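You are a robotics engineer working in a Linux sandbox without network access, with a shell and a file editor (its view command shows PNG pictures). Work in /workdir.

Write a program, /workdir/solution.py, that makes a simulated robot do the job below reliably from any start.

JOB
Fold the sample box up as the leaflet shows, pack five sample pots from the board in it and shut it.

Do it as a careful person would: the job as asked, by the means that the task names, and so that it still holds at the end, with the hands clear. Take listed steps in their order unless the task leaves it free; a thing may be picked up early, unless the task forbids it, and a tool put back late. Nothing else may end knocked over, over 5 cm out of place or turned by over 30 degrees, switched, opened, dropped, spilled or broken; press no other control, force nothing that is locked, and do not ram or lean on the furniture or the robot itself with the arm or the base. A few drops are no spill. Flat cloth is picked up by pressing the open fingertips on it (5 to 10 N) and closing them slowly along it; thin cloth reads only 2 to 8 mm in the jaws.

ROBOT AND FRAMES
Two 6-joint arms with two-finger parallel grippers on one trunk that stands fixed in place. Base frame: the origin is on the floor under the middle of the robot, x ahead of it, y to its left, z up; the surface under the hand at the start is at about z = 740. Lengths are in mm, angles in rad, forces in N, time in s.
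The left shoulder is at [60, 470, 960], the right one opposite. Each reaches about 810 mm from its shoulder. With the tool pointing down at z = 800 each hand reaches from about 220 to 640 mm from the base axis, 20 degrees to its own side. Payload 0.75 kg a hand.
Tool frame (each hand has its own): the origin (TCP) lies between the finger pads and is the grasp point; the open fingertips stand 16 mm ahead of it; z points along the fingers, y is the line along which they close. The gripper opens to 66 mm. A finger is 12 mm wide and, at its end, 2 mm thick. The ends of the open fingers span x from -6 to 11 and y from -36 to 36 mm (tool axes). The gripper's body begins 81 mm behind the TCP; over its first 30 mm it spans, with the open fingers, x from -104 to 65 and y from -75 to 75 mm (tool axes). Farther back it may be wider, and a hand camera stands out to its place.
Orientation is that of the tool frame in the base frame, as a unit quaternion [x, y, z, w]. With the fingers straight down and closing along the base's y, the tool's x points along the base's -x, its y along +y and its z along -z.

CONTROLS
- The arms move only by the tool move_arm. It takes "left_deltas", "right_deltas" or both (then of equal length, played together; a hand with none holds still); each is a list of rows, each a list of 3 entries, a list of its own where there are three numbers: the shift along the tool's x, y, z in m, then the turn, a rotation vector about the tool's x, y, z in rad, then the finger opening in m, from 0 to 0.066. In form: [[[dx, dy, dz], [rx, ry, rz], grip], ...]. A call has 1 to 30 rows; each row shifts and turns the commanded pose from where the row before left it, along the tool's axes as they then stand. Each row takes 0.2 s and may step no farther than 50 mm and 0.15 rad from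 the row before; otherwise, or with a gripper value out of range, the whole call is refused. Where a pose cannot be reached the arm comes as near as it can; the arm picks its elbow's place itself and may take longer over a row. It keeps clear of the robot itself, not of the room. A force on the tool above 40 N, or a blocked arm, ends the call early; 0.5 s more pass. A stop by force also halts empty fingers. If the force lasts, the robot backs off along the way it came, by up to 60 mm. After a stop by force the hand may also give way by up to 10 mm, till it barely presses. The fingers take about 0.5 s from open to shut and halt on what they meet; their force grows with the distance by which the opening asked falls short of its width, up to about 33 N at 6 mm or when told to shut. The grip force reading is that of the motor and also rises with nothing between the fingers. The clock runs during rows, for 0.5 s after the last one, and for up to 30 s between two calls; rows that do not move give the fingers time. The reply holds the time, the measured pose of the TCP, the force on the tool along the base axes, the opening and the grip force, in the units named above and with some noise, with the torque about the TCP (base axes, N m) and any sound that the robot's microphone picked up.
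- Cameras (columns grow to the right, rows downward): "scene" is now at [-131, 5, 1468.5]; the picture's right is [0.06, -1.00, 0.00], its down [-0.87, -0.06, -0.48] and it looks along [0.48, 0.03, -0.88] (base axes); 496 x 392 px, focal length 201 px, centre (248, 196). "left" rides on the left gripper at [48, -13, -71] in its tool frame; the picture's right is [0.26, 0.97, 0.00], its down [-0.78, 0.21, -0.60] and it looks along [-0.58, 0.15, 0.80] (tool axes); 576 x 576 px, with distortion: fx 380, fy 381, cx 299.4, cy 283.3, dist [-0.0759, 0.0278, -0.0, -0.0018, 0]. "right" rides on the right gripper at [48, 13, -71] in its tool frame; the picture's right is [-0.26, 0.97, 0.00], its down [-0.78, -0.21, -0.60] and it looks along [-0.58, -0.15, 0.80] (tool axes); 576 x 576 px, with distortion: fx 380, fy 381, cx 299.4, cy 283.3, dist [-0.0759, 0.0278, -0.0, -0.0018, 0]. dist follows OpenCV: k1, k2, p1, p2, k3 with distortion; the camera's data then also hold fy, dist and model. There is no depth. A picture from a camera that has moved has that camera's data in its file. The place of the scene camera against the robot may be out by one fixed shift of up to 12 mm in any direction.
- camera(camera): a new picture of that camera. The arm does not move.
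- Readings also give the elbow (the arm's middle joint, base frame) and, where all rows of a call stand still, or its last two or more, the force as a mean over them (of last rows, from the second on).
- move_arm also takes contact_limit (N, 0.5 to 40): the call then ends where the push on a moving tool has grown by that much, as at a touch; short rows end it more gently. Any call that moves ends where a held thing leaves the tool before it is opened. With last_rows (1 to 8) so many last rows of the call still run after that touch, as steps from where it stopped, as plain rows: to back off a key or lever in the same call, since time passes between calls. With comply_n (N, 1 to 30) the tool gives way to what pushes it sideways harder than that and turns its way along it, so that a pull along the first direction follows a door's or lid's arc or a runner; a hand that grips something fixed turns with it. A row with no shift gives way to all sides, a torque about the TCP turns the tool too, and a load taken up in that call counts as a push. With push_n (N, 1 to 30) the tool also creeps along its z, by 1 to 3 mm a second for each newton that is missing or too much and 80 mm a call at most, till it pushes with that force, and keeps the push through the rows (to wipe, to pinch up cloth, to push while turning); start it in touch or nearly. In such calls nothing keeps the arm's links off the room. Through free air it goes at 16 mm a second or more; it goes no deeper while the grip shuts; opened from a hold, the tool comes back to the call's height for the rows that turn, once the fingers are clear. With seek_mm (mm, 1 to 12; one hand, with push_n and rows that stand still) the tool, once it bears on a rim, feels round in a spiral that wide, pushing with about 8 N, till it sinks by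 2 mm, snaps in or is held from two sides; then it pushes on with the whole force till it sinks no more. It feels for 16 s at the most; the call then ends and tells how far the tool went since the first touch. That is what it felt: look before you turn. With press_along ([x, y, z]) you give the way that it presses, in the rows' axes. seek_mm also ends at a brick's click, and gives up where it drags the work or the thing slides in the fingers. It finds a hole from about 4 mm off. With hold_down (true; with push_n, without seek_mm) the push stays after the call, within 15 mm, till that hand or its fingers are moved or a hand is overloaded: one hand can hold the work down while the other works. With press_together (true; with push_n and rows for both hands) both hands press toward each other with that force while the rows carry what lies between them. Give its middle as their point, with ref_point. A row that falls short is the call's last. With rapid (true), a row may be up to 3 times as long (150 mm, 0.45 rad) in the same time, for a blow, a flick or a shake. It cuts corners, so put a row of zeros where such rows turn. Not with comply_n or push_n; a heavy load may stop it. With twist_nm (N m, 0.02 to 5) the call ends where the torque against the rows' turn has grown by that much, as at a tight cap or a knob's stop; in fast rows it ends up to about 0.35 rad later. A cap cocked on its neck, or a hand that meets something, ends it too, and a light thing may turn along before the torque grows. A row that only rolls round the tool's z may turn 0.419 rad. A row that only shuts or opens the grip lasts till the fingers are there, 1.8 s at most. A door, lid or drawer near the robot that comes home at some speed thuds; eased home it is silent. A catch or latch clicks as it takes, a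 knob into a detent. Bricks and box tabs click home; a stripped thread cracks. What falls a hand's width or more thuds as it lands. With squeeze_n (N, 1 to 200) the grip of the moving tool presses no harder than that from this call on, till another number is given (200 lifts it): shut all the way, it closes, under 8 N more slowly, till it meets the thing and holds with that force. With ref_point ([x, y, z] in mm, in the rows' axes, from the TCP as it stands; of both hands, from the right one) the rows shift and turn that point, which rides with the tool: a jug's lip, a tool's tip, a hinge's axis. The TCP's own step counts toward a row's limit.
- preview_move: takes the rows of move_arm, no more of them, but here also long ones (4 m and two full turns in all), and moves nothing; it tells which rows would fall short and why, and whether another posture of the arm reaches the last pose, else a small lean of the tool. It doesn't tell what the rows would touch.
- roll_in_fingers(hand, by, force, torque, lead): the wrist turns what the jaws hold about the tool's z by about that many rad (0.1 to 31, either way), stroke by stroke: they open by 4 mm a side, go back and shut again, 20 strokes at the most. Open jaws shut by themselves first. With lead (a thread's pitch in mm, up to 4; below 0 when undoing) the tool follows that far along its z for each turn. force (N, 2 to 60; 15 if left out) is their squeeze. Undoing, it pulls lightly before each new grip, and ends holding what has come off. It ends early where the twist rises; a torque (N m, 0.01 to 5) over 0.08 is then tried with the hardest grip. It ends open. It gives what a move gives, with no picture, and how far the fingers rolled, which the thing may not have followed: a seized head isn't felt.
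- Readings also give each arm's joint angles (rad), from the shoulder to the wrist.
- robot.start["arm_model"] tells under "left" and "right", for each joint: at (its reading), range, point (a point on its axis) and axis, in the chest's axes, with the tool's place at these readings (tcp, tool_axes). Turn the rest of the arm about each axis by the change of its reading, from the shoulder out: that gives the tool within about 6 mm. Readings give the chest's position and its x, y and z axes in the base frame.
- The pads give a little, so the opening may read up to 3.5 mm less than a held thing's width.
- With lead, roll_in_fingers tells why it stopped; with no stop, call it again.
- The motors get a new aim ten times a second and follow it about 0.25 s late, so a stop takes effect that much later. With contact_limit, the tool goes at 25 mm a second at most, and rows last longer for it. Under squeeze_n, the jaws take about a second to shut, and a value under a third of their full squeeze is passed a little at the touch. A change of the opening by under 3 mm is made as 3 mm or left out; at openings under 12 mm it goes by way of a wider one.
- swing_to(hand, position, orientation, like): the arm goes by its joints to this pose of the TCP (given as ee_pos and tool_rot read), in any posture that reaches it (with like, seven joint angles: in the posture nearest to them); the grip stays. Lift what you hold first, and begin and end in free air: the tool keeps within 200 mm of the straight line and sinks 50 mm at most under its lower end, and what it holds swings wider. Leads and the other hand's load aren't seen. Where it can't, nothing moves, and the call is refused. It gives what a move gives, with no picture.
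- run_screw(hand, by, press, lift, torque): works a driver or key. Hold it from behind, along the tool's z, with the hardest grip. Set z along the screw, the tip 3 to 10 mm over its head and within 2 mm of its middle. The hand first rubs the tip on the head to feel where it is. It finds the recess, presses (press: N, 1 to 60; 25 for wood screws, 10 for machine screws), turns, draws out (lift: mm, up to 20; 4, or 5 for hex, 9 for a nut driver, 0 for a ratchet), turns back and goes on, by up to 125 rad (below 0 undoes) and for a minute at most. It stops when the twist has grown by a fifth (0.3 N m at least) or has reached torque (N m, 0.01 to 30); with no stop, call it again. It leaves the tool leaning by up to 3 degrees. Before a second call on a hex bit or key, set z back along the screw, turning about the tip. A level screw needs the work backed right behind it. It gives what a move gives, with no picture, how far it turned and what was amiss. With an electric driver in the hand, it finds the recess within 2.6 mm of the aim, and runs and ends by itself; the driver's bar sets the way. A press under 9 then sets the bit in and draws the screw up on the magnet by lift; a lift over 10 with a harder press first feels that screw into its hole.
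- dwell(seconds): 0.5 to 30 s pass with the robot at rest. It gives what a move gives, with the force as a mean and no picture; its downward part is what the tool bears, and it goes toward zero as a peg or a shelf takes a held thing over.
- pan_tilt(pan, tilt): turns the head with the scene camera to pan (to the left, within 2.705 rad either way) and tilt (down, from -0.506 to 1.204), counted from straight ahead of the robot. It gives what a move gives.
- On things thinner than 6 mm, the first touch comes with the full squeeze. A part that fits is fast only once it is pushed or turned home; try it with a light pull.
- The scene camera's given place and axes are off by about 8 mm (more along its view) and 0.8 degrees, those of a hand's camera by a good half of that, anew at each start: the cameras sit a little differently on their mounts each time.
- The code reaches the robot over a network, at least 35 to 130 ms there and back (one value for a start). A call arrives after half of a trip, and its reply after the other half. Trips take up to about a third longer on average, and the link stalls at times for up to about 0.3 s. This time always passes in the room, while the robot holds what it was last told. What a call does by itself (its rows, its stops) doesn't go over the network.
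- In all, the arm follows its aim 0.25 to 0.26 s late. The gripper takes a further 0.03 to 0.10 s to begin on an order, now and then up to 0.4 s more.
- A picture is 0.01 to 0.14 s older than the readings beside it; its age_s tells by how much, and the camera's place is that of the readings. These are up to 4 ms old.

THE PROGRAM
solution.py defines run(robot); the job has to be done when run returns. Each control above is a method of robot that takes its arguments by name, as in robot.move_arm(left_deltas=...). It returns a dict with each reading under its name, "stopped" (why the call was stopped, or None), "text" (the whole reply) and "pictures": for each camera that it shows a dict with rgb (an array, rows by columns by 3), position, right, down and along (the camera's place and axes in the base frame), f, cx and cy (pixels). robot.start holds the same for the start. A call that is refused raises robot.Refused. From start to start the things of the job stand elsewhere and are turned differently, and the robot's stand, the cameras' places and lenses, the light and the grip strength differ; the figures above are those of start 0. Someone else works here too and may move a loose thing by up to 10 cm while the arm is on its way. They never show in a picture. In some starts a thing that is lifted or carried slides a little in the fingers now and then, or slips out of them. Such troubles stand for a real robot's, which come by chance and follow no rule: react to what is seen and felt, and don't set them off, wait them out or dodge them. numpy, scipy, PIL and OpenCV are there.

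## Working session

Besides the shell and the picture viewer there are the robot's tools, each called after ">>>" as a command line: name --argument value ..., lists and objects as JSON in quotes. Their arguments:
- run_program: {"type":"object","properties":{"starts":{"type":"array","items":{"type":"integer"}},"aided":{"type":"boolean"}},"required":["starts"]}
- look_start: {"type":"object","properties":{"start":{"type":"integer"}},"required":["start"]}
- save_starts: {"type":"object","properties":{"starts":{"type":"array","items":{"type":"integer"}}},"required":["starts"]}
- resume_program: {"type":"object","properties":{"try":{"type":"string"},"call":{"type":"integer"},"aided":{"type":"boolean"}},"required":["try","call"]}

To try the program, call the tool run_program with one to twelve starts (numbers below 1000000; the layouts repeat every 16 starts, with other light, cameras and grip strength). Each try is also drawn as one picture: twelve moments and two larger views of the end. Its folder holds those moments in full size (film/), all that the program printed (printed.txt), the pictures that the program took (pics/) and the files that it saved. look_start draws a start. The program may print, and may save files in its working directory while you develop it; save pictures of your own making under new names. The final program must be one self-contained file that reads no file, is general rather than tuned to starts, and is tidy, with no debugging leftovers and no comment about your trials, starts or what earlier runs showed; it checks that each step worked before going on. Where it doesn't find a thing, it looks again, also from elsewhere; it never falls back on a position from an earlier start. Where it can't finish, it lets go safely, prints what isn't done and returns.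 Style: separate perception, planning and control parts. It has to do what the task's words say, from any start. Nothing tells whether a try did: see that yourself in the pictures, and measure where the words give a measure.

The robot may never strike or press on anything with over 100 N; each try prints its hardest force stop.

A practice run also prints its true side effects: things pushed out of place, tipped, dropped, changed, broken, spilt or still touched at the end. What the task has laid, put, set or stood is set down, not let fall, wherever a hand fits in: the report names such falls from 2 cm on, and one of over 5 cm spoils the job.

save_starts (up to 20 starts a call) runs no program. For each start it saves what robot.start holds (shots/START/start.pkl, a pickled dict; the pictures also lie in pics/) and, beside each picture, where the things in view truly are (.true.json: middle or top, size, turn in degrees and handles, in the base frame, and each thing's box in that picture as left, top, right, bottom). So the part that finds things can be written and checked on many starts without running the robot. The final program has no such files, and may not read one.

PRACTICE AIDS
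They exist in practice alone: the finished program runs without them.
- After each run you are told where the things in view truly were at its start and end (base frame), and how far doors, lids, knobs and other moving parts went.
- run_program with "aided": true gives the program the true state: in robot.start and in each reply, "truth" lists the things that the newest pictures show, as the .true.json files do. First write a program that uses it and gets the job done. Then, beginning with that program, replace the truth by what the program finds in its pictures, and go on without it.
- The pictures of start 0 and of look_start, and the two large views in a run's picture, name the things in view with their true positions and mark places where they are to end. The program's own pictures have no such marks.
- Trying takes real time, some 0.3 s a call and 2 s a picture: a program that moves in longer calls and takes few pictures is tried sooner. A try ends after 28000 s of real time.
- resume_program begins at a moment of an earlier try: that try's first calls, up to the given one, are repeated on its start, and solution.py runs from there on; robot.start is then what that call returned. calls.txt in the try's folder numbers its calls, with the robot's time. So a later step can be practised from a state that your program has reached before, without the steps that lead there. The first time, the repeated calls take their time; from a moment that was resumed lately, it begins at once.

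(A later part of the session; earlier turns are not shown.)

```bash
cd /workdir; sed -n 521,990p src/c_plan.py
```

```text
                             np.hypot(across, up), flip)
        strokes = {'descend': sweep[[0] * 5].shifted(vectors(0, 0, np.linspace(100, 0, 5))), 'sweep': sweep + stop,
                   'leave': stop.onward(12 * Y, 4) + stop.shifted(12 * Y).onward(70 * Z, 18)}
        ways.append(Way(strokes, (), ({}, {'back wall': 90}, SHUT), cost=abs(lean) / 5, leading=LID,
                        partners=tuck_ways()))
    return tuple(ways)


SHUT = dict.fromkeys(LID, 90.0)
LID_OPEN = [{'back wall': wall, 'lid': lid, 'lid flap': 62.0}
            for wall, lid in ((41.0, 2.0), (51.0, 24.0), (51.0, 48.0))]
BACK_PEAK, SOFT_LEVER, LID_LEANS = 94.0, 540.0, (0, -15, 15, -28, 28)
LID_REACH = PANELS['lid flap'].crease[1] - PANELS['back wall'].crease[1]
LYING, LIFTED = 10, (22, 23, 24)
UPRIGHT, SAGGED, ROCKED = POSTURES = [{'base': base, 'back wall': wall, 'lid': 0.0}
                                      for base, wall in ((0.0, 40.0), (0.0, 20.0), (37.0, 0.0))]
LID_HOLDS = {('middle of base',): 0, FRONT[:3]: 14}
HOLD_SPOTS = {'rear of base': grid(np.arange(-48, 49, 12), [22, 35, 48], [CARD]),
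              'middle of base': grid(np.arange(-60, 61, 15), [-22, -8, 6, 20], [CARD]),
              'wall top': grid([-80, -40, 0, 40, 80], [-70.5], [52.4])}
HOLD_LEANS, HOLD_ROLLS = (0, 15, 25, 30, 35, 40, 45), np.arange(-180, 180, 30)


def hold_spots(way):
    return np.concatenate([spots for name, spots in HOLD_SPOTS.items() if name in way.held_on])


def plan_hold(hand, world, way, others):
    """The best pose in which a hand can press the box on the table while the other hand takes its way, and its room."""
    spots = hold_spots(way)
    spot, lean, roll = grid(np.arange(len(spots)), HOLD_LEANS, HOLD_ROLLS).T
    spots = spots[spot.astype(int)]
    points = world.box.frame.out(spots)
    poses = Stroke.of_tip(points, leaning(hand, points, lean, roll))
    joints = solve_arm(hand, poses.tcp, poses.rot)
    spare = np.minimum(joint_room(joints), AMPLE)
    cost = lean / 8 + np.linalg.norm(spots, axis=1) / 40 + np.abs(joints[:, 5])
    order, best, least = np.argsort(cost - spare), (None, -np.inf), -np.inf
    order = order[spare[order] >= 0]
    for left in np.split(order, np.arange(120, len(order), 120)):
        for stage in (*way.stages, None):
            left = left[(spare[left] >= 0) & (spare[left] - cost[left] > least)]
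            if len(left):
                balls = Arm(hand, joints[left]).balls(0.0)
                room = (room_between(balls, others) if stage is None
                        else ball_room(balls, world.bent(stage), way.held_on))
                spare[left] = np.minimum(spare[left], room)
        for number in left[spare[left] >= 0]:
            if spare[number] - cost[number] > least:
                best, least = (poses[int(number)], spare[number]), spare[number] - cost[number] + 1
    return best


def rim_room(world, stages):
    """The mm that the moving panels have to spare from the other things while they pass through these stages."""
    rim = swept(world.box, stages)
    return min(solid.distance(rim).min() for solid in world.fixtures()) - BODY_MARGIN if len(rim) else np.inf


def bracing_room(hand, places):
    """What an arm is worth as a stop for the box at these places: it gives way most readily by turning at its base."""
    x, y = (SHOULDER[hand][:2] - places[..., :2]).T
    lever = x * cosd(places[..., 2]) + y * sind(places[..., 2])
    return np.maximum(AMPLE * (1 - (lever / SOFT_LEVER) ** 2), 1)


def partner_room(plan, world, others):
    """The mm that the hand with this plan has to spare, from the other arm as well."""
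    if plan is None:
        return -np.inf
    path = plan.way.outline.placed(world.box.frame)
    balls = Arm(plan.hand, solve_arm(plan.hand, path.tcp, path.rot)).balls(path.gap)
    return min(plan.merit + plan.way.cost, room_between(balls, others).min() + HAND_MARGIN / 2,
               bracing_room(plan.hand, world.box.place))


def choose(ways, world, enough=np.inf, hands=HANDS):
    """The best plan that these ways offer where the box now is, or the first with enough room, or None."""
    ranked, box_room = [], rim_room(world, ways[0].stages)
    for way, hand in itertools.product(ways, hands) if box_room >= 0 else ():
        path = way.outline.placed(world.box.frame)
        joints = solve_arm(hand, path.tcp, path.rot)
        off_table = TABLE.distance(path.tip[path.tip[:, 2] < TABLE_Z + 5])
        spare = min(joint_room(joints).min(), box_room, AMPLE, *-3 * off_table)
        if spare >= 0 and np.abs(np.diff(joints, axis=0)).max() < np.pi:
            ranked.append((spare - way.cost, spare, way, hand, joints))
    best, partners = None, {}
    for merit, spare, way, hand, joints in sorted(ranked, key=lambda entry: -entry[0]):
        if best and (best.merit >= merit or best.merit + best.way.cost >= enough):
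            break
        balls, hold = Arm(hand, joints).balls(way.outline.gap), None
        spare = min(spare, *(ball_room(balls, world.bent(stage), way.touching, way.leading).min()
                             for stage in way.stages))
        if way.held_on and spare >= 0:
            hold, hold_room = plan_hold(OTHER[hand], world, way, balls)
            spare = min(spare, hold_room)
        if way.partners and spare >= 0:
            if hand not in partners:
                partners[hand] = choose(way.partners, world, enough, [OTHER[hand]])
            spare = min(spare, partner_room(partners[hand], world, Arm(hand, joints[-5]).balls(FULL_GAP)))
        if spare >= 0 and (not best or spare - way.cost > best.merit):
            best = Plan(way, hand, spare - way.cost, hold, partners.get(hand))
    return best


# ======================================================================================================================
# Planning: where the box has to stand for a step, and how it gets there
# ======================================================================================================================

MAP_CORNER, MAP_CELL, MAP_SIZE, MAP_HEIGHTS = np.array([-150.0, -700.0]), 5.0, np.array([250, 350]), (2, 40, 130)
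YAW_TO_MM, PASSING_ROOM, GOOD_ROOM, HOLDER_REACH, FAR_AWAY = 3.0, 14.0, 8.0, 680.0, (5000, 0, 0)
FLOOR_RANGE, BALANCE_POINT, FOOTING = ((280, 720), (-220, 600)), np.array([0, 70, 2]), 20.0
REACH_RADII, REACH_YAWS = np.arange(100, 900, 20.0), np.arange(-180, 181, 7.5)


def thinned(points, spacing):
    """One low and one high point, at most, of each square of this size."""
    points = vectors(*points[:, :2].T, np.take(MAP_HEIGHTS, points[:, 2] > 20))
    return points[np.unique(np.round(points / spacing), axis=0, return_index=True)[1]]


def laid_out(points, places):
    """For each of many places of the box, the x and y on the table of these points of it."""
    return points[:, :2] @ np.swapaxes(turn(2, places[:, 2])[:, :2, :2], 1, 2) + places[:, None, :2]


def place_gaps(places, place):
    """How far each of the places is from one place, with turns counted as mm."""
    return np.hypot(np.linalg.norm(places[:, :2] - place[:2], axis=1), YAW_TO_MM * wrap(places[:, 2] - place[2]))


class Floor:
    """Where on the table the box has room and can be held, and the shortest ways to there.

    It keeps to places that it can leave again once both side walls stand."""

    def __init__(self, world):
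        cells = MAP_CORNER + MAP_CELL * grid(*map(np.arange, MAP_SIZE))
        layers = [np.min([solid.distance(vectors(*cells.T, TABLE_Z + height)) for solid in world.fixtures()], axis=0)
                  for height in MAP_HEIGHTS]
        self.map = np.array([layer - MAP_CELL * distance_transform_edt(layer < 0)
                             for layer in np.reshape(layers, (-1, *MAP_SIZE))])
        here, may_turn = world.box.place, bool(grip_ways(world.box)[0][0].touching)
        self.step = 15.0 if may_turn else 6.0
        axes = [now + self.step * np.arange(min(0, np.ceil((low - now) / self.step)),
                                            max(0, (high - now) // self.step) + 1)
                for now, (low, high) in zip(here, FLOOR_RANGE)]
        axes.append(here[2] + np.arange(0, 360 if may_turn else 1, self.step / YAW_TO_MM))
        self.places, self.shape = grid(*axes), list(map(len, axes))
        self.start = int(np.argmin(np.linalg.norm(self.places - here, axis=1)))
        rim = world.box.frame.into(world.box.rim(20))
        walls = world.box.frame.into(world.box.bent(ROLLED).rim(20, SIDES if may_turn else ()))
        walls = walls[walls[:, 1] < PANELS['back wall'].crease[1]]
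        room, overhang = self.survey(thinned(np.r_[rim, walls], 14), self.places)
        self.room = np.minimum(room, -self.survey(BALANCE_POINT[None], self.places)[1] - FOOTING)
        self.grip = np.max([self.grip_room(ways) for ways in grip_ways(world.box)], axis=0)
        self.toll = (1 + np.maximum(PASSING_ROOM - self.room, 0) / 2 + np.maximum(30 - self.room, 0) / 30
                     + np.maximum(overhang, 0) / 100 + np.maximum(GOOD_ROOM - self.grip, 0))
        self.explore()

    def grip_room(self, ways):
        """For each place, a guess at the room for a hand that holds the box in one of these ways."""
        body = ways[0].outline.tip[-1] * (1, 1, 0) + vectors(*grid((-60, 0, 60), (-45, 45)).T, MAP_HEIGHTS[2])
        return np.minimum(reach_at(ways, self.places), self.survey(body, self.places)[0] - 20)

    def work_room(self, box, way, places):
        """For each place, a guess at the room that the raised panels and the hand leave in a step."""
        rim = box.frame.into(swept(box, way.stages))
        wrists = way.outline.tcp - 90 * way.outline.rot[..., 2]
        return np.minimum(self.survey(thinned(rim, 20), places)[0] - BODY_MARGIN,
                          self.survey(thinned(wrists, 30), places)[0] - 35)

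    def survey(self, rim, places):
        """For each place, the mm from points of the box to the other things, and how far they overhang the table."""
        rooms, overhangs, layers = [], [], np.searchsorted(MAP_HEIGHTS, rim[:, 2])
        for some in np.array_split(places, len(places) // 4000 + 1):
            points = laid_out(rim, some)
            cells = np.clip(np.round((points - MAP_CORNER) / MAP_CELL).astype(int), 0, MAP_SIZE - 1)
            rooms.append(self.map[layers, cells[..., 0], cells[..., 1]].min(-1, initial=99))
            overhangs.append((np.abs(points - TABLE.frame.origin[:2]) - TABLE.half[:2]).max((1, 2), initial=-99))
        return np.concatenate(rooms), np.concatenate(overhangs)

    def explore(self):
        """Finds the ways. Where the box has too little room now, it may go only where it gets more."""
        leeway = place_gaps(self.places, self.places[self.start]) / 25 - 3
        free = np.all([room >= np.minimum(room[self.start] + leeway, 2) for room in (self.room, self.grip)], axis=0)
        nodes = np.arange(len(free)).reshape(self.shape)
        pairs = [(nodes[1:], nodes[:-1], 1), (nodes[:, 1:], nodes[:, :-1], 1), (nodes[1:, 1:], nodes[:-1, :-1], 1.4),
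                 (nodes[1:, :-1], nodes[:-1, 1:], 1.4), (nodes, np.roll(nodes, 1, axis=2), 1)]
        one, other, length = (np.concatenate([np.broadcast_to(pair[i], pair[0].shape).ravel() for pair in pairs])
                              for i in range(3))
        kept, tolls = free[one] & free[other], self.step * length * (self.toll[one] + self.toll[other]) / 2
        links = coo_matrix((tolls[kept], (one[kept], other[kept])), (len(free),) * 2)
        self.lengths, self.before = dijkstra(links, directed=False, indices=self.start, return_predecessors=True)

    def shun(self, place):
        self.toll += 40 * np.exp(-(place_gaps(self.places, place) / 40) ** 2)
        self.explore()

    def path_to(self, node):
        """Places from where the box is to one of the places, in as few straight legs as cost no more than that way."""
        nodes = [node]
        while nodes[0] != self.start:
            nodes.insert(0, self.before[nodes[0]])
        corners, scale = self.places[nodes], np.array([1, 1, YAW_TO_MM])
        corners[:, 2] = np.unwrap(corners[:, 2], period=360)
        path, first, tolls = [corners[:1]], 0, self.toll.reshape(self.shape)
        while first < len(nodes) - 1:
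            for last in range(len(nodes) - 1, first, -1):
                leg = ramp(corners[first] * scale, corners[last] * scale, 12) / scale
                cells = (leg - self.places[0]) * scale / self.step
                passed = map_coordinates(tolls, cells.T, order=1, mode='grid-wrap')
                allowed = self.toll[nodes[first + 1:last + 1]]
                if passed.max() <= allowed.max() + 0.5 and (passed - 1).sum() <= (allowed - 1).sum() + 2:
                    break
            path.append(leg)
            first = last
        return np.concatenate(path)


@functools.cache
def reach_table(ways):
    """The room that an arm has in the best of these ways, by distance and yaw of the box as seen from its shoulder."""
    places = grid(SHOULDER['left'][0] + REACH_RADII, SHOULDER['left'][1:2], REACH_YAWS)
    rots, origins = turn(2, places[:, 2:]), vectors(places[:, :1], places[:, 1:2], TABLE_Z)
    best = np.full(len(places), -40.0)
    for way in sorted(ways, key=lambda way: way.cost):
        marks, chosen = np.c_[way.outline.tcp, 200 * way.outline.rot.reshape(-1, 9)], [0]
        for _ in range(6):
            chosen.append(np.argmax(cdist(marks, marks[chosen]).min(-1)))
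        poses, open_ = way.outline[sorted(chosen)], best < AMPLE - way.cost
        joints = solve_arm('left', rotate(rots[open_], poses.tcp) + origins[open_], rots[open_] @ poses.rot)
        spare = np.where(np.ptp(joints[..., 3:], axis=1).max(-1) < 3.6, joint_room(joints).min(-1), -40)
        best[open_] = np.maximum(best[open_], np.minimum(spare, 2 * AMPLE) - way.cost)
    return best.reshape(len(REACH_RADII), -1)


def reach_at(ways, places, hands=HANDS):
    """A quick guess at the merit of the best plan for each of many places of the box."""
    best = np.full(len(places), -np.inf)
    for hand in hands:
        x, y = (places[:, :2] - SHOULDER[hand][:2]).T
        at = [(np.hypot(x, y) - REACH_RADII[0]) / np.diff(REACH_RADII)[0],
              (wrap(places[:, 2] - np.degrees(np.arctan2(y, x))) - REACH_YAWS[0]) / np.diff(REACH_YAWS)[0]]
        merit = map_coordinates(reach_table(ways), at, order=1, mode='nearest')
        if ways[0].held_on:
            spots = laid_out(hold_spots(ways[0]), places)
            merit = np.minimum(merit, HOLDER_REACH - np.linalg.norm(spots - SHOULDER[OTHER[hand]][:2], axis=-1).min(-1))
        if ways[0].partners:
            partner_merit = reach_at(ways[0].partners, places, [OTHER[hand]])
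            merit = np.min([merit, partner_merit, bracing_room(OTHER[hand], places)], axis=0)
        best = np.maximum(best, merit)
    return best


def best_station(floor, world, agenda, tries=60):
    """The place from which most of the coming steps can be done. The agenda lists groups of steps in their order."""
    def worth(merits):
        total, onward, merits = 0.0, True, iter(merits)
        for group in agenda:
            group = np.array([next(merits) for _ in group])
            total = total + onward * (np.clip(group / GOOD_ROOM, 0, 1) * (1 + np.clip(group, 0, AMPLE) / 100)).sum(0)
            onward = onward & (group >= GOOD_ROOM).all(0)
        return total

    steps, nodes = sum(agenda, []), np.flatnonzero(np.isfinite(floor.lengths))
    places = floor.places[nodes]
    tolls = floor.lengths[nodes] / 1500 + sum(np.maximum(1 - room[nodes] / PASSING_ROOM, 0)
                                              for room in (floor.room, floor.grip))
    guesses, stages = [], itertools.accumulate((step.result for step in steps), Box.bent, initial=world.box)
    for step, box in zip(steps, stages):
        guesses.append(np.minimum(reach_at(step.ways(box), places), floor.work_room(box, step.ways(box)[0], places)))
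    guesses = np.array(guesses)
    hopes, best, best_worth = np.where(worth(guesses) > 0, worth(guesses) - tolls, -np.inf), None, -np.inf
    for attempt in range(tries):
        at = np.argmax(hopes)
        if hopes[at] <= best_worth + attempt / tries:
            break
        merits, there = np.full(len(steps), -1.0), world.at(places[at])
        for number, step in enumerate(steps):
            hoped = np.r_[merits[:number], guesses[number:, at]]
            if worth(hoped) > worth(np.r_[merits[:number], -1, hoped[number + 1:]]):
                plan = choose(step.ways(there.box), there, AMPLE - 5)
                merits[number] = max(plan.merit, 0.5) if plan else -1
            there = there.bent(step.result)
        if worth(merits) > 0 and worth(merits) - tolls[at] > best_worth:
            best, best_worth = nodes[at], worth(merits) - tolls[at]
        gaps = place_gaps(places, places[at])
        hopes -= (hopes[at] - worth(merits) + tolls[at]) * np.exp(-(gaps / 70) ** 2)
        hopes[gaps < 25] = -np.inf
    return best


def plan_slide(world, path, spent=()):
    """The hold with which the box can be moved farthest along a path, and the part of the path that it allows."""
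    best, rots = (1, np.inf, None), turn(2, path[:, 2])
    for way, hand in itertools.product(sum(grip_ways(world.box), ()), HANDS):
        cost, held = way.cost + AMPLE * spent.count(way), way.strokes['hold'][-1].placed(way.frame)
        joints = solve_arm(hand, rotate(rots, held.tcp) + vectors(*path[:, :2].T, TABLE_Z), rots @ held.rot)
        spare = np.where(np.abs(np.diff(joints, axis=0, prepend=joints[:1])).max(-1) < 0.6, joint_room(joints), -1)
        if spare[:2].min() < 0 or not choose([way], world.at(path[0]), hands=[hand]):
            continue
        spare = np.minimum(spare, ball_room(Arm(hand, joints).balls(34.0), world.at(FAR_AWAY)))
        for count in range(np.argmax(np.r_[spare, -1] < 0), 1, -1):
            merit = min(spare[:count].min(), AMPLE) - cost
            if (count, merit) > best[:2] and choose([way], world.at(path[count - 1]), hands=[hand]):
                best = (count, merit, Plan(way, hand, merit))
    return best[2], path[:best[0]]


def plan_station(world, agenda, snags=()):
    """A path to the best place for the coming steps, along which the box can be held all the way; or None."""
    floor = Floor(world)
    for snag in snags:
        floor.shun(snag)
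    for _ in range(5):
        node = best_station(floor, world, agenda)
        if node is None:
            break
        path = rest = floor.path_to(node)
        while len(rest) > 1 and (count := len(plan_slide(world, rest)[1])) > 1:
            rest = rest[count - 1:]
        if len(rest) == 1:
            return path
        floor.shun(rest[:3][-1])
    return None


@dataclass
class Step:
    """A step of the job: the panels that it moves, the angles at which it leaves them, and the least that will do.

    The steps that it needs have to hold while it is done."""
    name: str
    kind: str
    panels: tuple
    result: dict
    least: dict
    needs: tuple = ()

    def method(self, box):
        """A flap that lies on the table has to be prised up before the box can be rocked by it."""
        return 'flap' if self.kind == 'rock' and box.rocked and box.angles['lid flap'] < 50 else self.kind

    def ways(self, box):
        for_panel, method = {'flap': flap_ways, 'ear': ear_ways, 'wall': wall_ways}, self.method(box)
        if method in for_panel:
            return for_panel[method](self.panels[0])
        if method == 'back':
            return back_ways(lid_slope(box))
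        if method == 'rock':
            return rock_ways(lid_slope(box), 11 * round(box.angles['lid flap'] / 11), self.result['base'] > 0)
        if method == 'lid':
            return lid_ways(box.angles['back wall'] + box.angles['lid'] > 78)
        return {'front': front_ways, 'pots': pack_ways}[method]()

    def doubts(self):
        """For each panel that has to be looked for if the step goes wrong, the most that its angle can then be."""
        return {name: min(self.result[name] + 45, 112) for name in self.panels if self.kind != 'lid'}

    def guesses(self):
        """The shapes of the box to choose from after the step. A lid that is not tucked in springs open."""
        if self.kind == 'lid':
            return *LID_OPEN, SHUT
        return POSTURES if set(self.panels) & set(LID) else ({},)

    def holds(self, box):
        angles = {**box.angles, 'back crease': box.angles['base'] + box.angles['back wall']}
        return all(angles[name] >= least for name, least in self.least.items())


def flap_step(name, angle, needs=()):
    return Step(name, 'flap', (name,), {name: angle}, {name: angle - 15}, needs)


ON_ITS_LID = (Step('back wall', 'back', (*LID[:2], 'lid flap'), {**UPRIGHT, 'lid flap': 0.0}, {'back crease': 30}),
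              Step('lid flap', 'rock', ('lid flap',), {**ROCKED, 'lid flap': 66.0}, {'base': 20, 'lid flap': 51}))
FOLDING = [[flap_step(name, 86.0) for name in SIDES],
           [Step(name, 'ear', (name,), {name: 85.0, PANELS[name].parent: 80.0}, {name: 76})
            for name in PANELS if 'ear' in name],
           [Step(f'{name} upright', 'wall', (name,), {name: 85.0}, {name: 78}) for name in SIDES],
           [Step('front wall', 'front', ('front wall', 'inner wall'), ROLLED, dict.fromkeys(FRONT[:3], 78))],
           [ON_ITS_LID[0]], [replace(ON_ITS_LID[1], needs=ON_ITS_LID[:1])],
           [flap_step(name, 100.0, ON_ITS_LID) for name in LID if 'wing' in name],
           [Step('base down', 'rock', ('lid flap',), {**UPRIGHT, 'lid flap': 66.0}, {'back wall': 30}, ON_ITS_LID)]]
PACKING = [[Step('pots', 'pots', (), {}, {})]]
CLOSING = [[Step('lid', 'lid', ('back wall', 'lid', 'lid flap'), SHUT, {'back wall': 80, 'lid': 80})]]


# ======================================================================================================================
# Planning: the pots
# ======================================================================================================================

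POT_SPOTS = np.array([(-52, 27), (52, 27), (0, 0), (-52, -27), (52, -27)], float)
GRIP_HEADINGS, GRIP_LEANS = np.arange(-180, 180, 15.0), np.array([0.0, -12, 12, -24, 24, -34, 34])
GRIP_HEIGHT, HOVER, NEAR, RELEASE_GAP = 18.0, 80.0, 26.0, 49.0


@dataclass
class Carry:
    """A hand, the feet of a pot before and after it is carried, and the poses of the hand as seen from each."""
    hand: str
    start: np.ndarray
    goal: np.ndarray
    pick: Stroke
    place: Stroke
    merit: float


def pot_grips(gap):
    headings, leans = grid(GRIP_HEADINGS, GRIP_LEANS).T
    return Stroke.of_pads(GRIP_HEIGHT * Z, hand_rot(headings, 0, leans), gap)


@functools.cache
def pack_ways():
    """Ways for one hand to come over the corner spots, which tell whether the box can be packed where it stands."""
    corners = vectors(*POT_SPOTS[POT_SPOTS.any(-1)].T, CARD + GRIP_HEIGHT + HOVER / 2)
    return tuple(Way({'over': Stroke.of_pads(corners, hand_rot(heading, 0, lean), RELEASE_GAP)}, cost=abs(lean) / 4)
                 for heading, lean in itertools.product(range(0, 360, 45), LEANS[:3]))


def rate_grips(hand, foot, gap, world):
    """The merit of each grip on a pot that stands here, by heading and lean."""
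    grips = pot_grips(gap).shifted(foot)
    joints = solve_arm(hand, grips.tcp + np.linspace(0, HOVER, 3)[:, None, None] * Z, grips.rot)
    spare = np.where(np.ptp(joints, axis=0).max(-1) < 1, joint_room(joints).min(0), -1)
    reached = spare >= 0
    if reached.any():
        spare[reached] = np.minimum(spare[reached], ball_room(Arm(hand, joints[:, reached]).balls(gap), world).min(0))
    merit = np.where(spare >= 0, np.minimum(spare, AMPLE) - np.abs(joints[0, :, 5]), -np.inf)
    return merit.reshape(len(GRIP_HEADINGS), -1) - np.abs(GRIP_LEANS) / 4


def plan_carry(hand, world, start, goal):
    """The pot keeps upright if the hand leans alike at both ends."""
    world = world.without(start)
    picks, places = rate_grips(hand, start, FULL_GAP, world), rate_grips(hand, goal, RELEASE_GAP, world)
    merits = np.minimum(picks.max(0), places.max(0))
    lean = int(np.argmax(merits))
    pick, place = (int(np.argmax(rated[:, lean])) * len(GRIP_LEANS) + lean for rated in (picks, places))
    return Carry(hand, start, goal, pot_grips(FULL_GAP)[pick], pot_grips(RELEASE_GAP)[place], merits[lean])


def plan_packing(world):
    """The next carry: of a pot into the box, or else to a free place where the arm nearer to the box can take it."""
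    def distance(hand, point):
        return np.linalg.norm(point[:2] - SHOULDER[hand][:2])

    free = [world.box.frame.out([*spot, CARD]) for spot in POT_SPOTS
            if all(np.linalg.norm(spot - taken) > 2 * POT_RADIUS + 3 for taken in world.packed)]
    near, far = sorted(HANDS, key=lambda hand: distance(hand, world.box.frame.origin))
    pots, fallback = sorted(world.pots, key=lambda pot: distance(near, pot)), []
    for hand, pot in itertools.product((near, far), pots):
        for goal in sorted(free, key=lambda goal: -distance(OTHER[hand], goal)):
            fallback.append(plan_carry(hand, world, pot, goal))
            if fallback[-1].merit >= GOOD_ROOM:
                return fallback[-1]
    solids = [*world.things()[1:], *world.box.solids().values()]
    stops = [world.foot(x, y) for x, y in grid(np.arange(270, 600, 25.0), np.arange(-200, 250, 25.0))]
    stops = [stop for stop in stops if min(solid.distance(stop + 10 * Z) for solid in solids) > 2.6 * POT_RADIUS
             and np.ptp([world.foot(*stop[:2] + 1.3 * POT_RADIUS * way)[2] for way in grid((-1, 1), (-1, 1))]) == 0]
    for stop in sorted(stops, key=lambda stop: max(distance(hand, stop) for hand in HANDS))[:12] if pots else ():
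        onward = max((plan_carry(near, world, stop, goal).merit for goal in free), default=-np.inf)
        relay = plan_carry(far, world, pots[0], stop)
        fallback.append(replace(relay, merit=min(relay.merit, onward)))
        if fallback[-1].merit >= GOOD_ROOM:
            break
    best = max(fallback, key=lambda carry: carry.merit, default=None)
    return best if best and np.isfinite(best.merit) else None
```

```bash
cd /workdir; sed -n 292,337p src/e_job.py; cat dev/h.py
```

```text
        first = int(np.searchsorted([end - 25 for _, _, end, _ in EAR_SWEEPS[:-1]], angle))
        for sweep in range(first, len(EAR_SWEEPS)):
            if sweep == first:
                rig.move(hand, strokes[f'anchor {sweep}'][[0] * 3].shifted(vectors(0, 0, [75, 45, 15])))
            rig.press(hand, strokes[f'anchor {sweep}'], 16)
            rig.move(hand, strokes[f'sweep {sweep}'], squeeze_n=20)
            rig.wait(SETTING_TIME / (len(EAR_SWEEPS) - sweep))
            self.expect(hand, ONE_CARD[0], JAMMED, 'the ear has not come along')
            back, excess = strokes[f'return {sweep}'], np.clip(rig.force(hand)[2] - HARD_PUSH, 0, 10)
            self.note('excess', rig.force(hand)[2])
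            rig.move(hand, back.pushing(back.force + excess * Z))

    def fold_wall(self, plan, step):
        rig, hand = self.rig, plan.hand
        strokes = self.begin(plan)
        rig.move(hand, strokes['descend'] + strokes['hold'], squeeze_n=25)
        self.expect(hand, *ONE_CARD, 'the wall is not between the fingers')
        rig.move(hand, strokes['leave'])

    def fold_front(self, plan, step):
        """Goes on from where the three panels of the front wall stand."""
        rig, hand = self.rig, plan.hand
        wall, top, inner = (self.world.box.angles[name] for name in FRONT[:3])
        flat = wall < 25 and top == 0
        strokes = self.begin(plan, 'descend' if flat else 'enter')
        if flat:
            strokes = self.level(plan, strokes)
            self.prise(plan, strokes, inner)
            rig.move(hand, strokes['stand'])
            rig.wait(SETTING_TIME / 2)
            self.note('stood')
        rig.move(hand, strokes['sink' if flat else 'enter'])
        if top == 0:
            rig.move(hand, strokes['clamp'], squeeze_n=200)
            self.expect(hand, *ONE_CARD, 'the inner wall is not between the fingers')
            rig.move(hand, strokes['twist'])
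            rig.wait(SETTING_TIME)
            self.expect(hand, ONE_CARD[0], DOUBLE_WALL[0], 'the inner wall has left the fingers')
            self.world = self.world.bent({'wall top': rest_angle(90)})
            rig.move(hand, strokes['part'])
        self.roll_over(hand, strokes)
        self.let_go(plan)

    def roll_over(self, hand, strokes):
        """Takes the inner wall down over the ears, and works it lower till its tabs click."""
        rig, clicks = self.rig, self.rig.clicks


# ---- development harness ----
import pickle,glob,io,time,os,traceback
np.set_printoptions(precision=1,suppress=True,linewidth=220)
G=globals()
import builtins,sys
OUT=[]
def print(*a,**k):
    OUT.append(' '.join(map(str,a)))
    if LOUD: builtins.print(*a,**k)
LOUD=False
def fail():
    t=traceback.format_exc(limit=-3);OUT.append(t);builtins.print(' | '.join(l.strip() for l in t.split('\n') if l.strip().startswith(('File','<','T','V','I','K','A','N')))[-400:])
class Pk(pickle.Pickler):
    def persistent_id(s,o):
        if isinstance(o,type) and G.get(o.__name__) is o and o.__module__==Trouble.__module__: return o.__name__
        if isinstance(o,Spy): return 'ROBOT'
class Up(pickle.Unpickler):
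    robot=None
    def persistent_load(s,n): return s.robot if n=='ROBOT' else G[n]
def dumps(o): f=io.BytesIO();Pk(f).dump(o);return f.getvalue()
def loads(b,robot=None): u=Up(io.BytesIO(b));u.robot=robot;return u.load()
def ab(k): return ''.join(w[0] for w in k.split()).upper() if k!='lid' else 'LID'
class Spy:
    def __init__(s,robot):
        s.r,s.Refused,s.start,s.truth,s.n=robot,robot.Refused,robot.start,{},0;s.log=[];s.take(robot.start)
    def take(s,r):
        pots=[t for t in r.get('truth') or [] if t['name']=='sample pot' and 'centre' in t]
        if pots: s.truth['pots']=pots
        for t in r.get('truth') or []: s.truth[t['name'].replace('sample box ','')]=t
        s.time=r.get('time',getattr(s,'time',0));s.last=r
    def __getattr__(s,k):
        f=getattr(s.r,k)
        def g(**kw):
            r=f(**kw);s.n+=1;s.take(r)
            s.log.append(f"{s.n} {k} "+' '.join(f"{h[0]} {np.round(r[h+'_ee_pos'],1)} F{np.round(r[h+'_ft_force'])} g{r[h+'_finger_gap']}" for h in HANDS if h+'_deltas' in kw)+f" {len(kw.get('left_deltas',kw.get('right_deltas',[])))}")
            if r.get('stopped') and 'left the tool' not in r['stopped']: print('\n'.join('      '+l for l in s.log[-3:]))
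            if r.get('stopped'): print('   STOP',s.n,k,r['stopped'][:90])
            snd=[l for l in r.get('text','').split('\n') if re.search('click|sound|hear|thud|crack|microph',l)]
            if snd: print('   SOUND',s.n,snd,[k for k in r if re.search('sound|hear|mic',k)])
            if 'short' in r.get('text',''): print('   SHORT',s.n,[l for l in r['text'].split('\n') if 'short' in l][0][:160])
            return r
        return g
    def box(s):
        t=s.truth['sample box'];A={n:s.truth.get(n,{}).get('now',0.) for n in PANELS};tip=np.degrees(np.arcsin(np.clip((t['centre'][2]-741.5)/74,0,1)));tip*=tip>2.5 and A['back wall']>10
        A['base']=tip;A['back wall']-=tip;back=74*(1-cosd(tip));return Box(t['centre'][0]+back*sind(t['yaw']),t['centre'][1]-back*cosd(t['yaw']),t['yaw'],A)
LAST={}
def show(b,z=None):
    ch={k:a for k,a in b.angles.items() if abs(a-LAST.get(k,0))>1.5};LAST.update(ch)
    return f"{b.x:.0f},{b.y:.0f},{b.yaw:.0f} "+(f'^{z-741:.0f} ' if z and z>743 else '')+' '.join(f'{ab(k)}:{a:.0f}' for k,a in ch.items())
class Dev(Job):
    snags=[];cheat=False;quiet=False;film=();false_alarm=False
    def __init__(s,robot,prev=None):
        s.spy=Spy(robot);s.marks={};s.looks=[];s.stage=None;s.extra={}
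        if not robot.start.get('time',1)>0: Job.__init__(s,s.spy)
        else:
            for f in sorted(glob.glob('/workdir/runs/*/marks.pkl'))[::-1]:
                s.marks=pickle.load(open(f,'rb'))
                if any(abs(v[0]-robot.start['time'])<.35 for v in s.marks.values()): print(f);break
            else: raise Trouble('no mark')
            s.stage=min(list(s.marks)[::-1],key=lambda k:abs(s.marks[k][0]-robot.start['time']));t,s.spy.n,b=s.marks[s.stage]
            print('resume',s.stage,t,robot.start['time']);st,T=loads(b,s.spy);s.__dict__.update(st);s.world.box.angles={'base':0.,**s.world.box.angles};s.spy.truth={**T,**s.spy.truth}
            s.marks={k:v for k,v in s.marks.items() if v[0]<=t}
    def state(s): return {k:v for k,v in s.__dict__.items() if k not in('spy','marks','looks','stage')}
    def mark(s,name):
        while name in s.marks: name+="'"
        r=s.rig.reading;s.rig.reading={k:v for k,v in r.items() if k!='pictures'}
        s.marks[name]=(s.spy.time,s.spy.n,dumps((s.state(),s.spy.truth)));s.rig.reading=r
        print(f'== {name} call {s.spy.n} t {s.spy.time:.0f}',show(s.spy.box()) if 'sample box' in s.spy.truth else '')
    def do(s,name,f,*a):
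        if name in s.marks: return
        f(*a);s.mark(name)
    def note(s,tag,*v):
        if not s.quiet: print('  ',tag,*[x if isinstance(x,str) else np.round(x,1) for x in v],'|',show(s.spy.box()) if 'sample box' in s.spy.truth else '')
    def tip(s,tag,hand,side=0):
        F=s.spy.box().frame;p=s.rig.pose(hand,side);s.note(f'{tag} {hand[0]}',F.into(p.tip[0]),s.rig.force(hand)@F.rot,s.rig.gap(hand))
    def trace(s,tag,hand,stroke,parts=1,**kw):
        for rows in np.array_split(np.arange(len(stroke)),parts):
            part=stroke[rows];s.rig.move(hand,part,**kw);F=s.world.box.frame
            s.note(tag,F.into(part.tip[-1]).round(),'err',(s.rig.locate(hand,part)-part.tip[-1])@F.rot,'F',(s.rig.force(hand)@F.rot).round(),s.rig.gap(hand))
            if s.film: s.spy.camera(camera=hand);print('      ',' '.join(f'{ab(k)} {s.spy.box().frame.into(s.spy.truth[k]["centre"]).round()}' for k in s.film))
    def sight(s,view,box,reach=0,sweep=0,in_doubt=(),held=()):
        aided='sample box' in s.spy.truth
        if view is not getattr(Dev,'lastview',None): Dev.lastview=view;s.looks.append(dumps(dict(n=s.spy.n,world=s.world,reach=reach,in_doubt=in_doubt,truth=s.spy.box() if aided else None,views=[packview(view)])))
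        b,share=Job.sight(s,view,box,reach,sweep,in_doubt,held)
        if aided:
            t=s.spy.box();d=b.place-t.place;d[2]=wrap(d[2])
            print('   fit',s.spy.n,view.camera[0],reach,f'{share:.2f}',d,' '.join(f'{ab(k)}:{a-t.angles[k]:+.0f}' for k,a in b.angles.items() if abs(a-t.angles[k])>6))
        else: print('   fit',s.spy.n,view.camera[0],reach,f'{share:.2f}',b.place)
        return b,share
    def mark_before(s,plan,step):
        print('  plan',step.name,plan.hand,round(plan.merit),plan.way.cost);s.mark('before '+step.name)
    def carry(s,plan):
        print('  carry',plan.hand,plan.start.round(),plan.goal.round(),round(plan.merit),'lean',np.degrees(np.arccos(-plan.pick.rot[0,2,2])).round())
        Job.carry(s,plan);s.mark('pot')
    def work(s):
        if s.world is None: s.survey();s.mark('survey')
        s.fold(FOLDING,PACKING+CLOSING)
        if 'pots' not in s.done: s.pack()
        s.fold(CLOSING)
    def save(s):
        open('out.txt','w').write('\n'.join(OUT)+'\n');open('log.txt','w').write('\n'.join(s.spy.log));pickle.dump(s.marks,open('marks.pkl','wb'));pickle.dump(s.looks,open('looks.pkl','wb'))
def packview(v):
    d=dict(v.__dict__);d['tones']=cv2.imencode('.jpg',np.clip(np.exp(v.tones)-10,0,255).round().astype(np.uint8),[1,97,cv2.IMWRITE_JPEG_SAMPLING_FACTOR,cv2.IMWRITE_JPEG_SAMPLING_FACTOR_444])[1];d['blind']=np.packbits(v.blind);return d
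def unpackview(d):
    v=View.__new__(View);v.__dict__.update(d);v.tones=np.log(cv2.imdecode(d['tones'],1).astype(np.float32)+10);v.blind=np.unpackbits(d['blind'])[:v.tones[...,0].size].reshape(v.tones.shape[:2])>0;return v
```

```bash
cd /workdir; grep -v "   fit" runs/131_start147/out.txt | sed -n '/before front wall/,$p' | cut -c1-170 | head -70; grep station runs/131_start147/out.txt | cut -c1-150
```

```text
== before front wall call 335 t 854 344,202,119 LS:88
   seat -0.3 | 344,203,119 
   rock 2.9 -4.8 194.0 30.4 | 344,203,119 WT:17 IW:33
   rock -0.1 -7.0 194.0 27.9 | 344,203,119 IW:50
   rock -5.7 -7.7 194.0 29.5 | 344,203,119 IW:61
   stood | 344,203,119 FW:5 WT:6 IW:31
   the inner wall 0.0 | 344,203,119 WT:4 IW:24
   TROUBLE the inner wall is not between the fingers | 344,203,119 
   found 8.0 24.0 | 341,201,119 
   station [ 347.9  202.4 -240.7] | 341,201,119 
  plan front wall left 4 1.5625
== before front wall' call 382 t 990 341,201,119 
   seat -0.5 | 341,202,119 FW:-0
   stood | 341,202,119 FW:6 IW:31
   the inner wall 0.0 | 341,202,119 IW:24
   TROUBLE the inner wall is not between the fingers | 341,202,119 
   found 8.0 24.0 | 337,201,119 
   station [ 342.3  201.9 -240.4] | 337,201,119 
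  plan front wall left 3 3.1788888888888893
== before front wall'' call 418 t 1097 337,201,119 
   seat 0.2 | 337,202,119 FW:-0
   stood | 337,202,119 FW:6 IW:31
   the inner wall 0.0 | 337,202,119 IW:24
   TROUBLE the inner wall is not between the fingers | 337,202,119 
   found 8.0 24.0 | 334,201,119 
   station [ 353.6  201.9 -240.3] | 334,201,119 
   the wall is no 1.9 | 333,201,120 LS:80
  plan front wall left 0 0.9375
== before front wall''' call 464 t 1228 347,205,120 LS:88
   seat -0.1 | 347,205,120 FW:-0
   stood | 347,205,120 FW:6 IW:31
   the inner wall 0.0 | 347,205,120 IW:24
   TROUBLE the inner wall is not between the fingers | 347,205,120 
   found 8.0 24.0 | 343,203,120 
   station [ 347.6  203.5 -239.8] | 343,203,120 
  plan front wall left 2 3.448888888888889
== before front wall'''' call 500 t 1333 343,203,120 
   seat -0.1 | 343,204,120 FW:-0
   stood | 343,204,120 FW:7 IW:31
   the inner wall 0.0 | 343,204,120 IW:24
   TROUBLE the inner wall is not between the fingers | 343,204,120 
   found 8.0 28.0 | 340,203,120 
   station [ 343.9  202.6 -239.6] | 340,203,120 
  plan front wall left 1 4.698888888888889
== before front wall''''' call 536 t 1441 340,203,120 
   seat 0.0 | 340,202,120 FW:-0
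   stood | 339,202,120 FW:7 IW:31
   the inner wall 0.0 | 339,202,120 IW:24
   TROUBLE the inner wall is not between the fingers | 339,202,120 
   found 8.0 24.0 | 336,200,120 
   station [ 355.4  200.7 -244.6] | 336,200,120 
   the wall is no 1.9 | 334,201,121 LS:79
  plan front wall left -2 3.1788888888888893
== before front wall'''''' call 582 t 1569 349,203,115 LS:88
   seat -0.2 | 348,201,115 FW:-0
   stood | 348,201,115 FW:7 IW:31
   the inner wall 0.0 | 348,201,115 IW:24
   TROUBLE the inner wall is not between the fingers | 348,201,115 
   found 8.0 28.0 | 350,195,115 
   station [ 354.6  196.  -244.6] | 350,195,115 
  plan front wall left 3 3.1788888888888893
== before front wall''''''' call 620 t 1682 350,195,115 
   seat -0.0 | 350,196,115 FW:-0
   stood | 350,196,115 FW:7 IW:31
   the inner wall 0.0 | 350,196,115 IW:24
   TROUBLE the inner wall is not between the fingers | 350,196,115 
   found 16.0 8.0 | 348,196,115 
   station [ 351.7  196.8 -244.7] | 348,196,115 
  plan front wall left 3 3.1788888888888893
== before front wall'''''''' call 655 t 1785 348,196,115 
   station [ 448.8  238.  -148.4] | 341,209,-88 
   station [ 344.8  208.1 -237.1] | 477,178,-147 
   station [ 349.7  199.4 -241. ] | 359,213,114 
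   station [ 347.9  202.4 -240.7] | 341,201,119 
   station [ 342.3  201.9 -240.4] | 337,201,119 
   station [ 353.6  201.9 -240.3] | 334,201,119 
   station [ 347.6  203.5 -239.8] | 343,203,120 
   station [ 343.9  202.6 -239.6] | 340,203,120 
   station [ 355.4  200.7 -244.6] | 336,200,120 
   station [ 354.6  196.  -244.6] | 350,195,115 
   station [ 351.7  196.8 -244.7] | 348,196,115 
```

```bash
cd /workdir; cat tmp/p4.py; diff tmp/src_v20/c_plan.py src/c_plan.py | grep -n "rim_room\|work_room\|swept\|rim" ; grep -n "def swept" -A12 src/a_base.py
```

```text
exec(open('tmp/p1.py').read().split("if __name__")[0])
import builtins
def simulate(s,seed):
    rng=np.random.default_rng(seed*100+s)
    w=world(s);tag=''
    jig=lambda w,a=5:w.at(w.box.place+rng.uniform(-a,a,3)*[1,1,0.4])
    w=jig(w)
    if seed%2:
        for _ in range(200):
            ang=rng.uniform(0,6.3);d=rng.uniform(40,100)*np.array([np.cos(ang),np.sin(ang),0])
            v=replace(w,board=w.board+d,pots=[p+d for p in w.pots])
            if board_solid(v.board).distance(v.box.rim(10)).min()>12 and v.board[0]>300 and all(p[0]>230 for p in v.pots): w=v;tag=f'board+{d[:2].round()}';break
    todo=[list(g) for g in FOLDING+PACKING+CLOSING];out=[];t0=time.time();moved=0
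    while todo:
        plans=[(choose(st.ways(w.box),w,AMPLE-5),st) for st in todo[0]]
        ok=[(p,st) for p,st in plans if p and ((p.merit>=GOOD_ROOM and st.name!='pots') or moved)]
        if ok:
            p,st=max(ok,key=lambda e:e[0].merit);w=w.bent(st.result);todo[0].remove(st);moved=0
            out.append(f"{''.join(x[0] for x in st.name.split()).upper()}{p.hand[0]}{p.merit:.0f}"+(f'[{p.way.cost:.0f}]' if st.kind=='front' else ''))
            if not todo[0]: todo.pop(0)
            if st.name!='pots': w=jig(w,4)
            continue
        if moved>3: out.append('STUCK');break
        path=plan_station(w,todo);moved+=1
        if path is None: out.append('NOSTATION '+todo[0][0].name);w=jig(w,0.5);continue
        legs=''
        while len(path)>1:
            p,part=plan_slide(w,path)
            if not p: legs+='X';break
            legs+=p.hand[0];w=jig(w.at(part[-1]),3);path=path[len(part)-1:]
        out.append(f"->({w.box.x:.0f},{w.box.y:.0f},{wrap(w.box.yaw):.0f}){legs}")
    builtins.print(s,seed,tag,' '.join(out),f'{time.time()-t0:.0f}s',flush=True)
for seed in eval(sys.argv[2]):
    for s in eval(sys.argv[1]): simulate(s,seed)
113:<     rim = np.concatenate([world.box.bent(stage).rim(25, stage) for stage in stages])
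114:<     rim = rim[rim[:, 2] > TABLE_Z + 2 * CARD]
116:>     rim = swept(world.box, stages)
118:<         rim = box.frame.into(np.concatenate([box.bent(stage).rim(25, stage) for stage in way.stages]))
120:>         rim = box.frame.into(swept(box, way.stages))
122:<         return np.minimum(self.survey(thinned(rim[rim[:, 2] > 20], 20), places)[0] - BODY_MARGIN,
124:>         return np.minimum(self.survey(thinned(rim, 20), places)[0] - BODY_MARGIN,
440:def swept(box, stages):
441-    """Points of the panels that move while the box passes through these stages."""
442-    rim = box.rim(25)
443-    moved = [box.bent(stage).rim(25) for stage in stages]
444-    return np.concatenate([points[np.linalg.norm(points - rim, axis=1) > CARD] for points in moved])
445-
446-
447-def apart(box, other):
448-    """How far the corners of two bases lie from each other, at the most."""
449-    corners = vectors(*PANELS['base'].outline.T, 0)
450-    return np.linalg.norm(box.frame.out(corners) - other.frame.out(corners), axis=1).max()
451-
452-
```

```bash
cd /workdir; for s in 144 145 146 147 149 150 151 152 153 155 157 158; do echo "--- $s"; grep -v "   fit" runs/131_start$s/out.txt | grep -B1 -A7 "== before front wall call" | cut -c1-120 | grep -v "inner wall [0-9]" ; done
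```

```text
--- 144
  plan front wall left 13 1.5625
== before front wall call 254 t 638 363,163,135 
   seat -0.3 | 363,164,135 
   rock 0.0 -3.8 73.0 26.0 | 363,164,135 WT:32 IW:14
   stood | 363,164,135 FW:69 WT:23 IW:6 LS:82
   rolled | 363,164,135 RS:92 RFE:93 FW:91 WT:98 IW:46 LFE:92
--- 145
  plan front wall left 9 0.3125
== before front wall call 255 t 657 339,207,142 
   seat -0.1 | 338,206,142 
   rock -3.8 -3.9 41.0 25.8 | 338,206,142 WT:28 IW:14
   stood | 338,206,142 RS:84 RFE:86 FW:69 WT:20 IW:6 LFE:85
   rolled | 338,205,142 RS:91 RFE:92 FW:90 WT:98 IW:46 LFE:91
--- 146
  plan front wall left 13 0.9375
== before front wall call 314 t 830 319,200,-175 LS:86
   seat 0.0 | 319,201,-175 
   rock -2.5 -3.0 -212.0 25.2 | 319,201,-175 WT:25 IW:19
   stood | 319,201,-175 FW:69 WT:19 IW:13
   rolled | 319,201,-175 RFE:92 FW:91 WT:98 IW:48 LS:90 LFE:92
--- 147
  plan front wall left 5 0.3125
== before front wall call 335 t 854 344,202,119 LS:88
   seat -0.3 | 344,203,119 
   rock 2.9 -4.8 194.0 30.4 | 344,203,119 WT:17 IW:33
   rock -0.1 -7.0 194.0 27.9 | 344,203,119 IW:50
   rock -5.7 -7.7 194.0 29.5 | 344,203,119 IW:61
   stood | 344,203,119 FW:5 WT:6 IW:31
   TROUBLE the inner wall is not between the fingers | 344,203,119 
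--- 149
  plan front wall left 2 0.9375
== before front wall call 279 t 703 492,118,-162 RS:86
   seat 0.3 | 492,118,-162 
   rock -0.7 -4.0 -397.0 23.9 | 492,118,-162 WT:22 IW:24
   stood | 492,118,-162 RS:80 RFE:85 FW:70 WT:16 IW:17 LFE:86
   rolled | 492,118,-162 RS:90 RFE:92 FW:91 WT:98 IW:46 LS:90 LFE:92
--- 150
  plan front wall left 6 1.5625
== before front wall call 255 t 646 346,200,122 LS:87
   seat 0.0 | 346,199,122 
   rock -0.5 -4.5 174.0 26.8 | 346,199,122 WT:30 IW:16
   stood | 345,199,123 RS:82 RFE:85 FW:69 WT:21 IW:8 LS:84
   rolled | 345,198,123 RS:90 RFE:90 FW:90 WT:98 IW:47 LFE:90
--- 151
  plan front wall left 4 1.5625
== before front wall call 228 t 561 340,208,126 LS:86
   SHORT 238 right hand out of reach, approached as far as the arm can: row 1 (row 1: the arm would meet the robot's bod
   seat -0.3 | 340,209,126 
   rock 0.0 -4.6 145.0 28.8 | 340,209,126 WT:31 IW:14
   stood | 340,209,126 RS:82 RFE:86 FW:71 WT:22 IW:6 LS:83
   rolled | 339,209,126 RS:92 RFE:92 FW:91 WT:98 IW:46 LFE:92
--- 152
  plan front wall left 14 0.3125
== before front wall call 281 t 686 343,185,140 LS:86
   seat 0.0 | 342,184,140 
   rock -0.8 -3.5 36.0 27.4 | 342,184,141 WT:18 IW:30
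   stood | 342,183,141 RS:82 RFE:85 FW:69 WT:11 IW:19
   rolled | 342,183,140 RS:90 RFE:92 FW:91 WT:98 IW:47 LFE:92
--- 153
  plan front wall left 8 1.5625
== before front wall call 253 t 644 351,195,125 LS:87
   seat -0.1 | 351,195,125 
   rock -0.5 -3.7 154.0 29.2 | 351,195,125 WT:22 IW:24
   stood | 351,195,125 RFE:86 FW:71 WT:15 IW:15
   rolled | 351,195,125 RS:90 RFE:90 FW:90 WT:98 IW:47 LFE:91
--- 155
  plan front wall left 5 2.823888888888889
== before front wall call 283 t 700 407,163,-143 RS:85
   seat 0.7 | 407,163,-143 
   rock -1.0 -5.0 -385.0 25.2 | 407,162,-143 WT:20 IW:26
   rock -8.0 -3.7 -385.0 24.7 | 407,162,-144 WT:17 IW:41
   stood | 407,162,-144 RS:83 RFE:84 FW:63 IW:32
   rolled | 407,162,-144 RS:90 RFE:92 FW:90 WT:98 IW:47 LS:90 LFE:91
--- 157
  plan front wall left -3 8.0175
== before front wall call 339 t 804 439,129,-128 LS:87
   seat 1.1 | 440,129,-128 
   seat 1.0 | 440,129,-128 
   rock -4.9 -3.9 -435.0 26.0 | 440,129,-128 WT:22 IW:21
   stood | 440,129,-128 RS:82 RFE:86 FW:72 WT:16 IW:14
   rolled | 440,129,-128 RS:90 RFE:92 FW:91 WT:98 IW:45 LS:90 LFE:92
--- 158
  plan front wall left -7 8.0175
== before front wall call 279 t 706 473,123,-131 LS:87
   seat 1.3 | 473,123,-132 
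   seat 1.1 | 473,123,-132 
   rock -3.7 -4.2 -463.0 25.0 | 473,123,-132 WT:16 IW:29
   stood | 473,123,-132 RS:83 RFE:86 FW:72 WT:11 IW:20 LFE:87
   rolled | 474,122,-132 RS:88 RFE:89 FW:86 WT:60 IW:80 LS:89 LFE:89
```

```bash
cd /workdir; ls runs | grep -E "start(3|19|35|51|67|83|99|115|131|14|30|46|62|78|94|110|142)$" | tr '\n' ' '; for d in runs/1[01]*_start{3,19,35,51,67,83,99,115,14,30,46,62,78,94,110}; do [ -f $d/out.txt ] && { echo "-- $d"; grep -A6 "== before front wall call" $d/out.txt | grep -v "  fit" | cut -c1-110; }; done 2>/dev/null | head -60
```

```text
025_start14 025_start3 086_start3 101_start3 104_start3 105_start3 107_start19 107_start30 108_start35 108_start46 109_start35 110_start51 110_start62 111_start67 112_start78 112_start83 116_start110 116_start94 116_start99 117_start99 119_start94 121_start131 121_start142 -- runs/101_start3
-- runs/104_start3
== before front wall call 256 t 674 460,101,-137 RS:87
   seat 1.1 | 461,101,-137 
   seat 1.0 | 461,101,-137 
   rock -2.6 -12.4 | 461,101,-137 LFE:102
   TROUBLE the edge has slipped off the finger | 461,101,-137 LFE:83
-- runs/105_start3
-- runs/107_start19
== before front wall call 230 t 598 459,105,-135 LS:88
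   seat 0.7 | 460,107,-135 
      242 move_arm l [369.  228.  761.5] F[-2.  2. 12.] g66.0 3
      243 move_arm l [370.9 226.6 760.6] F[-4.  4. 13.] g60.2 6
      244 move_arm l [377.7 211.2 785.3] F[ 2. -2.  6.] g53.2 18
   STOP 244 move_arm stopped in row 18 (left hand): the force on the tool passed its limit at 40 N (the readin
   TROUBLE the left hand was stopped: stopped in row 18 (left hand): the force on the tool passed its limit at
-- runs/108_start35
== before front wall call 239 t 598 440,123,-135 LS:88
   seat 0.6 | 442,125,-136 
   rock -0.1 -9.6 -441.0 26.4 | 442,124,-136 WT:4 IW:3 LFE:102
   rock -2.3 -7.7 -441.0 29.2 | 442,124,-136 WT:22 IW:29 LFE:100
   STOP 262 move_arm stopped in row 18 (left hand): the held thing left the tool; the commanded pose is now th
   rock -7.1 -6.7 -441.0 29.9 | 442,123,-136 WT:9 IW:41 LFE:98
      265 dwell  0
-- runs/109_start35
-- runs/110_start51
== before front wall call 245 t 612 456,124,-138 LS:87
   seat 1.2 | 457,125,-138 
   seat 1.1 | 457,124,-138 
   rock -3.5 -9.3 -450.0 26.7 | 457,124,-138 LFE:102
   rock -2.9 -9.2 -450.0 25.9 | 457,124,-139 IW:9
   rock -2.9 -7.9 -450.0 27.5 | 457,124,-139 WT:14 IW:41
   stood | 457,123,-139 RFE:86 FW:67 WT:10 IW:32 LFE:87
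-- runs/112_start83
== before front wall call 251 t 620 422,158,-134 LS:87
   seat 0.6 | 422,158,-134 
   rock -3.2 -8.7 -405.0 27.5 | 422,157,-134 WT:5 LFE:98
   rock -4.8 -7.4 -405.0 29.6 | 422,157,-134 WT:28 IW:18
   rock -8.0 -5.7 -405.0 28.4 | 422,157,-134 WT:34 IW:25
   stood | 422,157,-134 RS:83 RFE:84 FW:61 WT:28 IW:19 LFE:85
   the inner wall 2.3 | 422,156,-135 RFE:82 FW:32 WT:6 IW:2 LFE:82
-- runs/116_start99
== before front wall call 239 t 609 456,125,-137 LS:88
   seat 0.9 | 456,125,-137 
   rock -2.2 -4.1 -449.0 24.1 | 456,125,-137 WT:19 IW:26
   stood | 456,125,-137 RS:82 RFE:86 FW:73 WT:14 IW:18 LFE:88
   the inner wall 2.1 | 456,125,-137 RFE:81 FW:35 WT:2 IW:4 LFE:86
   the inner wall 2.4 | 455,125,-137 FW:40 WT:78 IW:13
-- runs/117_start99
-- runs/107_start30
== before front wall call 289 t 736 348,169,116 
   seat -0.1 | 348,169,116 
   rock -1.5 -3.0 206.0 30.6 | 348,169,116 WT:30 IW:15
   stood | 348,169,116 FW:70 WT:21 IW:8
   the inner wall 2.4 | 348,169,116 FW:34 WT:6 IW:-0
   the inner wall 2.2 | 348,169,116 WT:89 IW:4
   rolled | 348,169,116 RS:91 RFE:92 FW:91 WT:98 IW:47 LFE:92
-- runs/108_start46
== before front wall call 283 t 715 345,194,119 LS:87
   SHORT 293 right hand out of reach, approached as far as the arm can: row 1 (row 1: the arm would meet the r
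```

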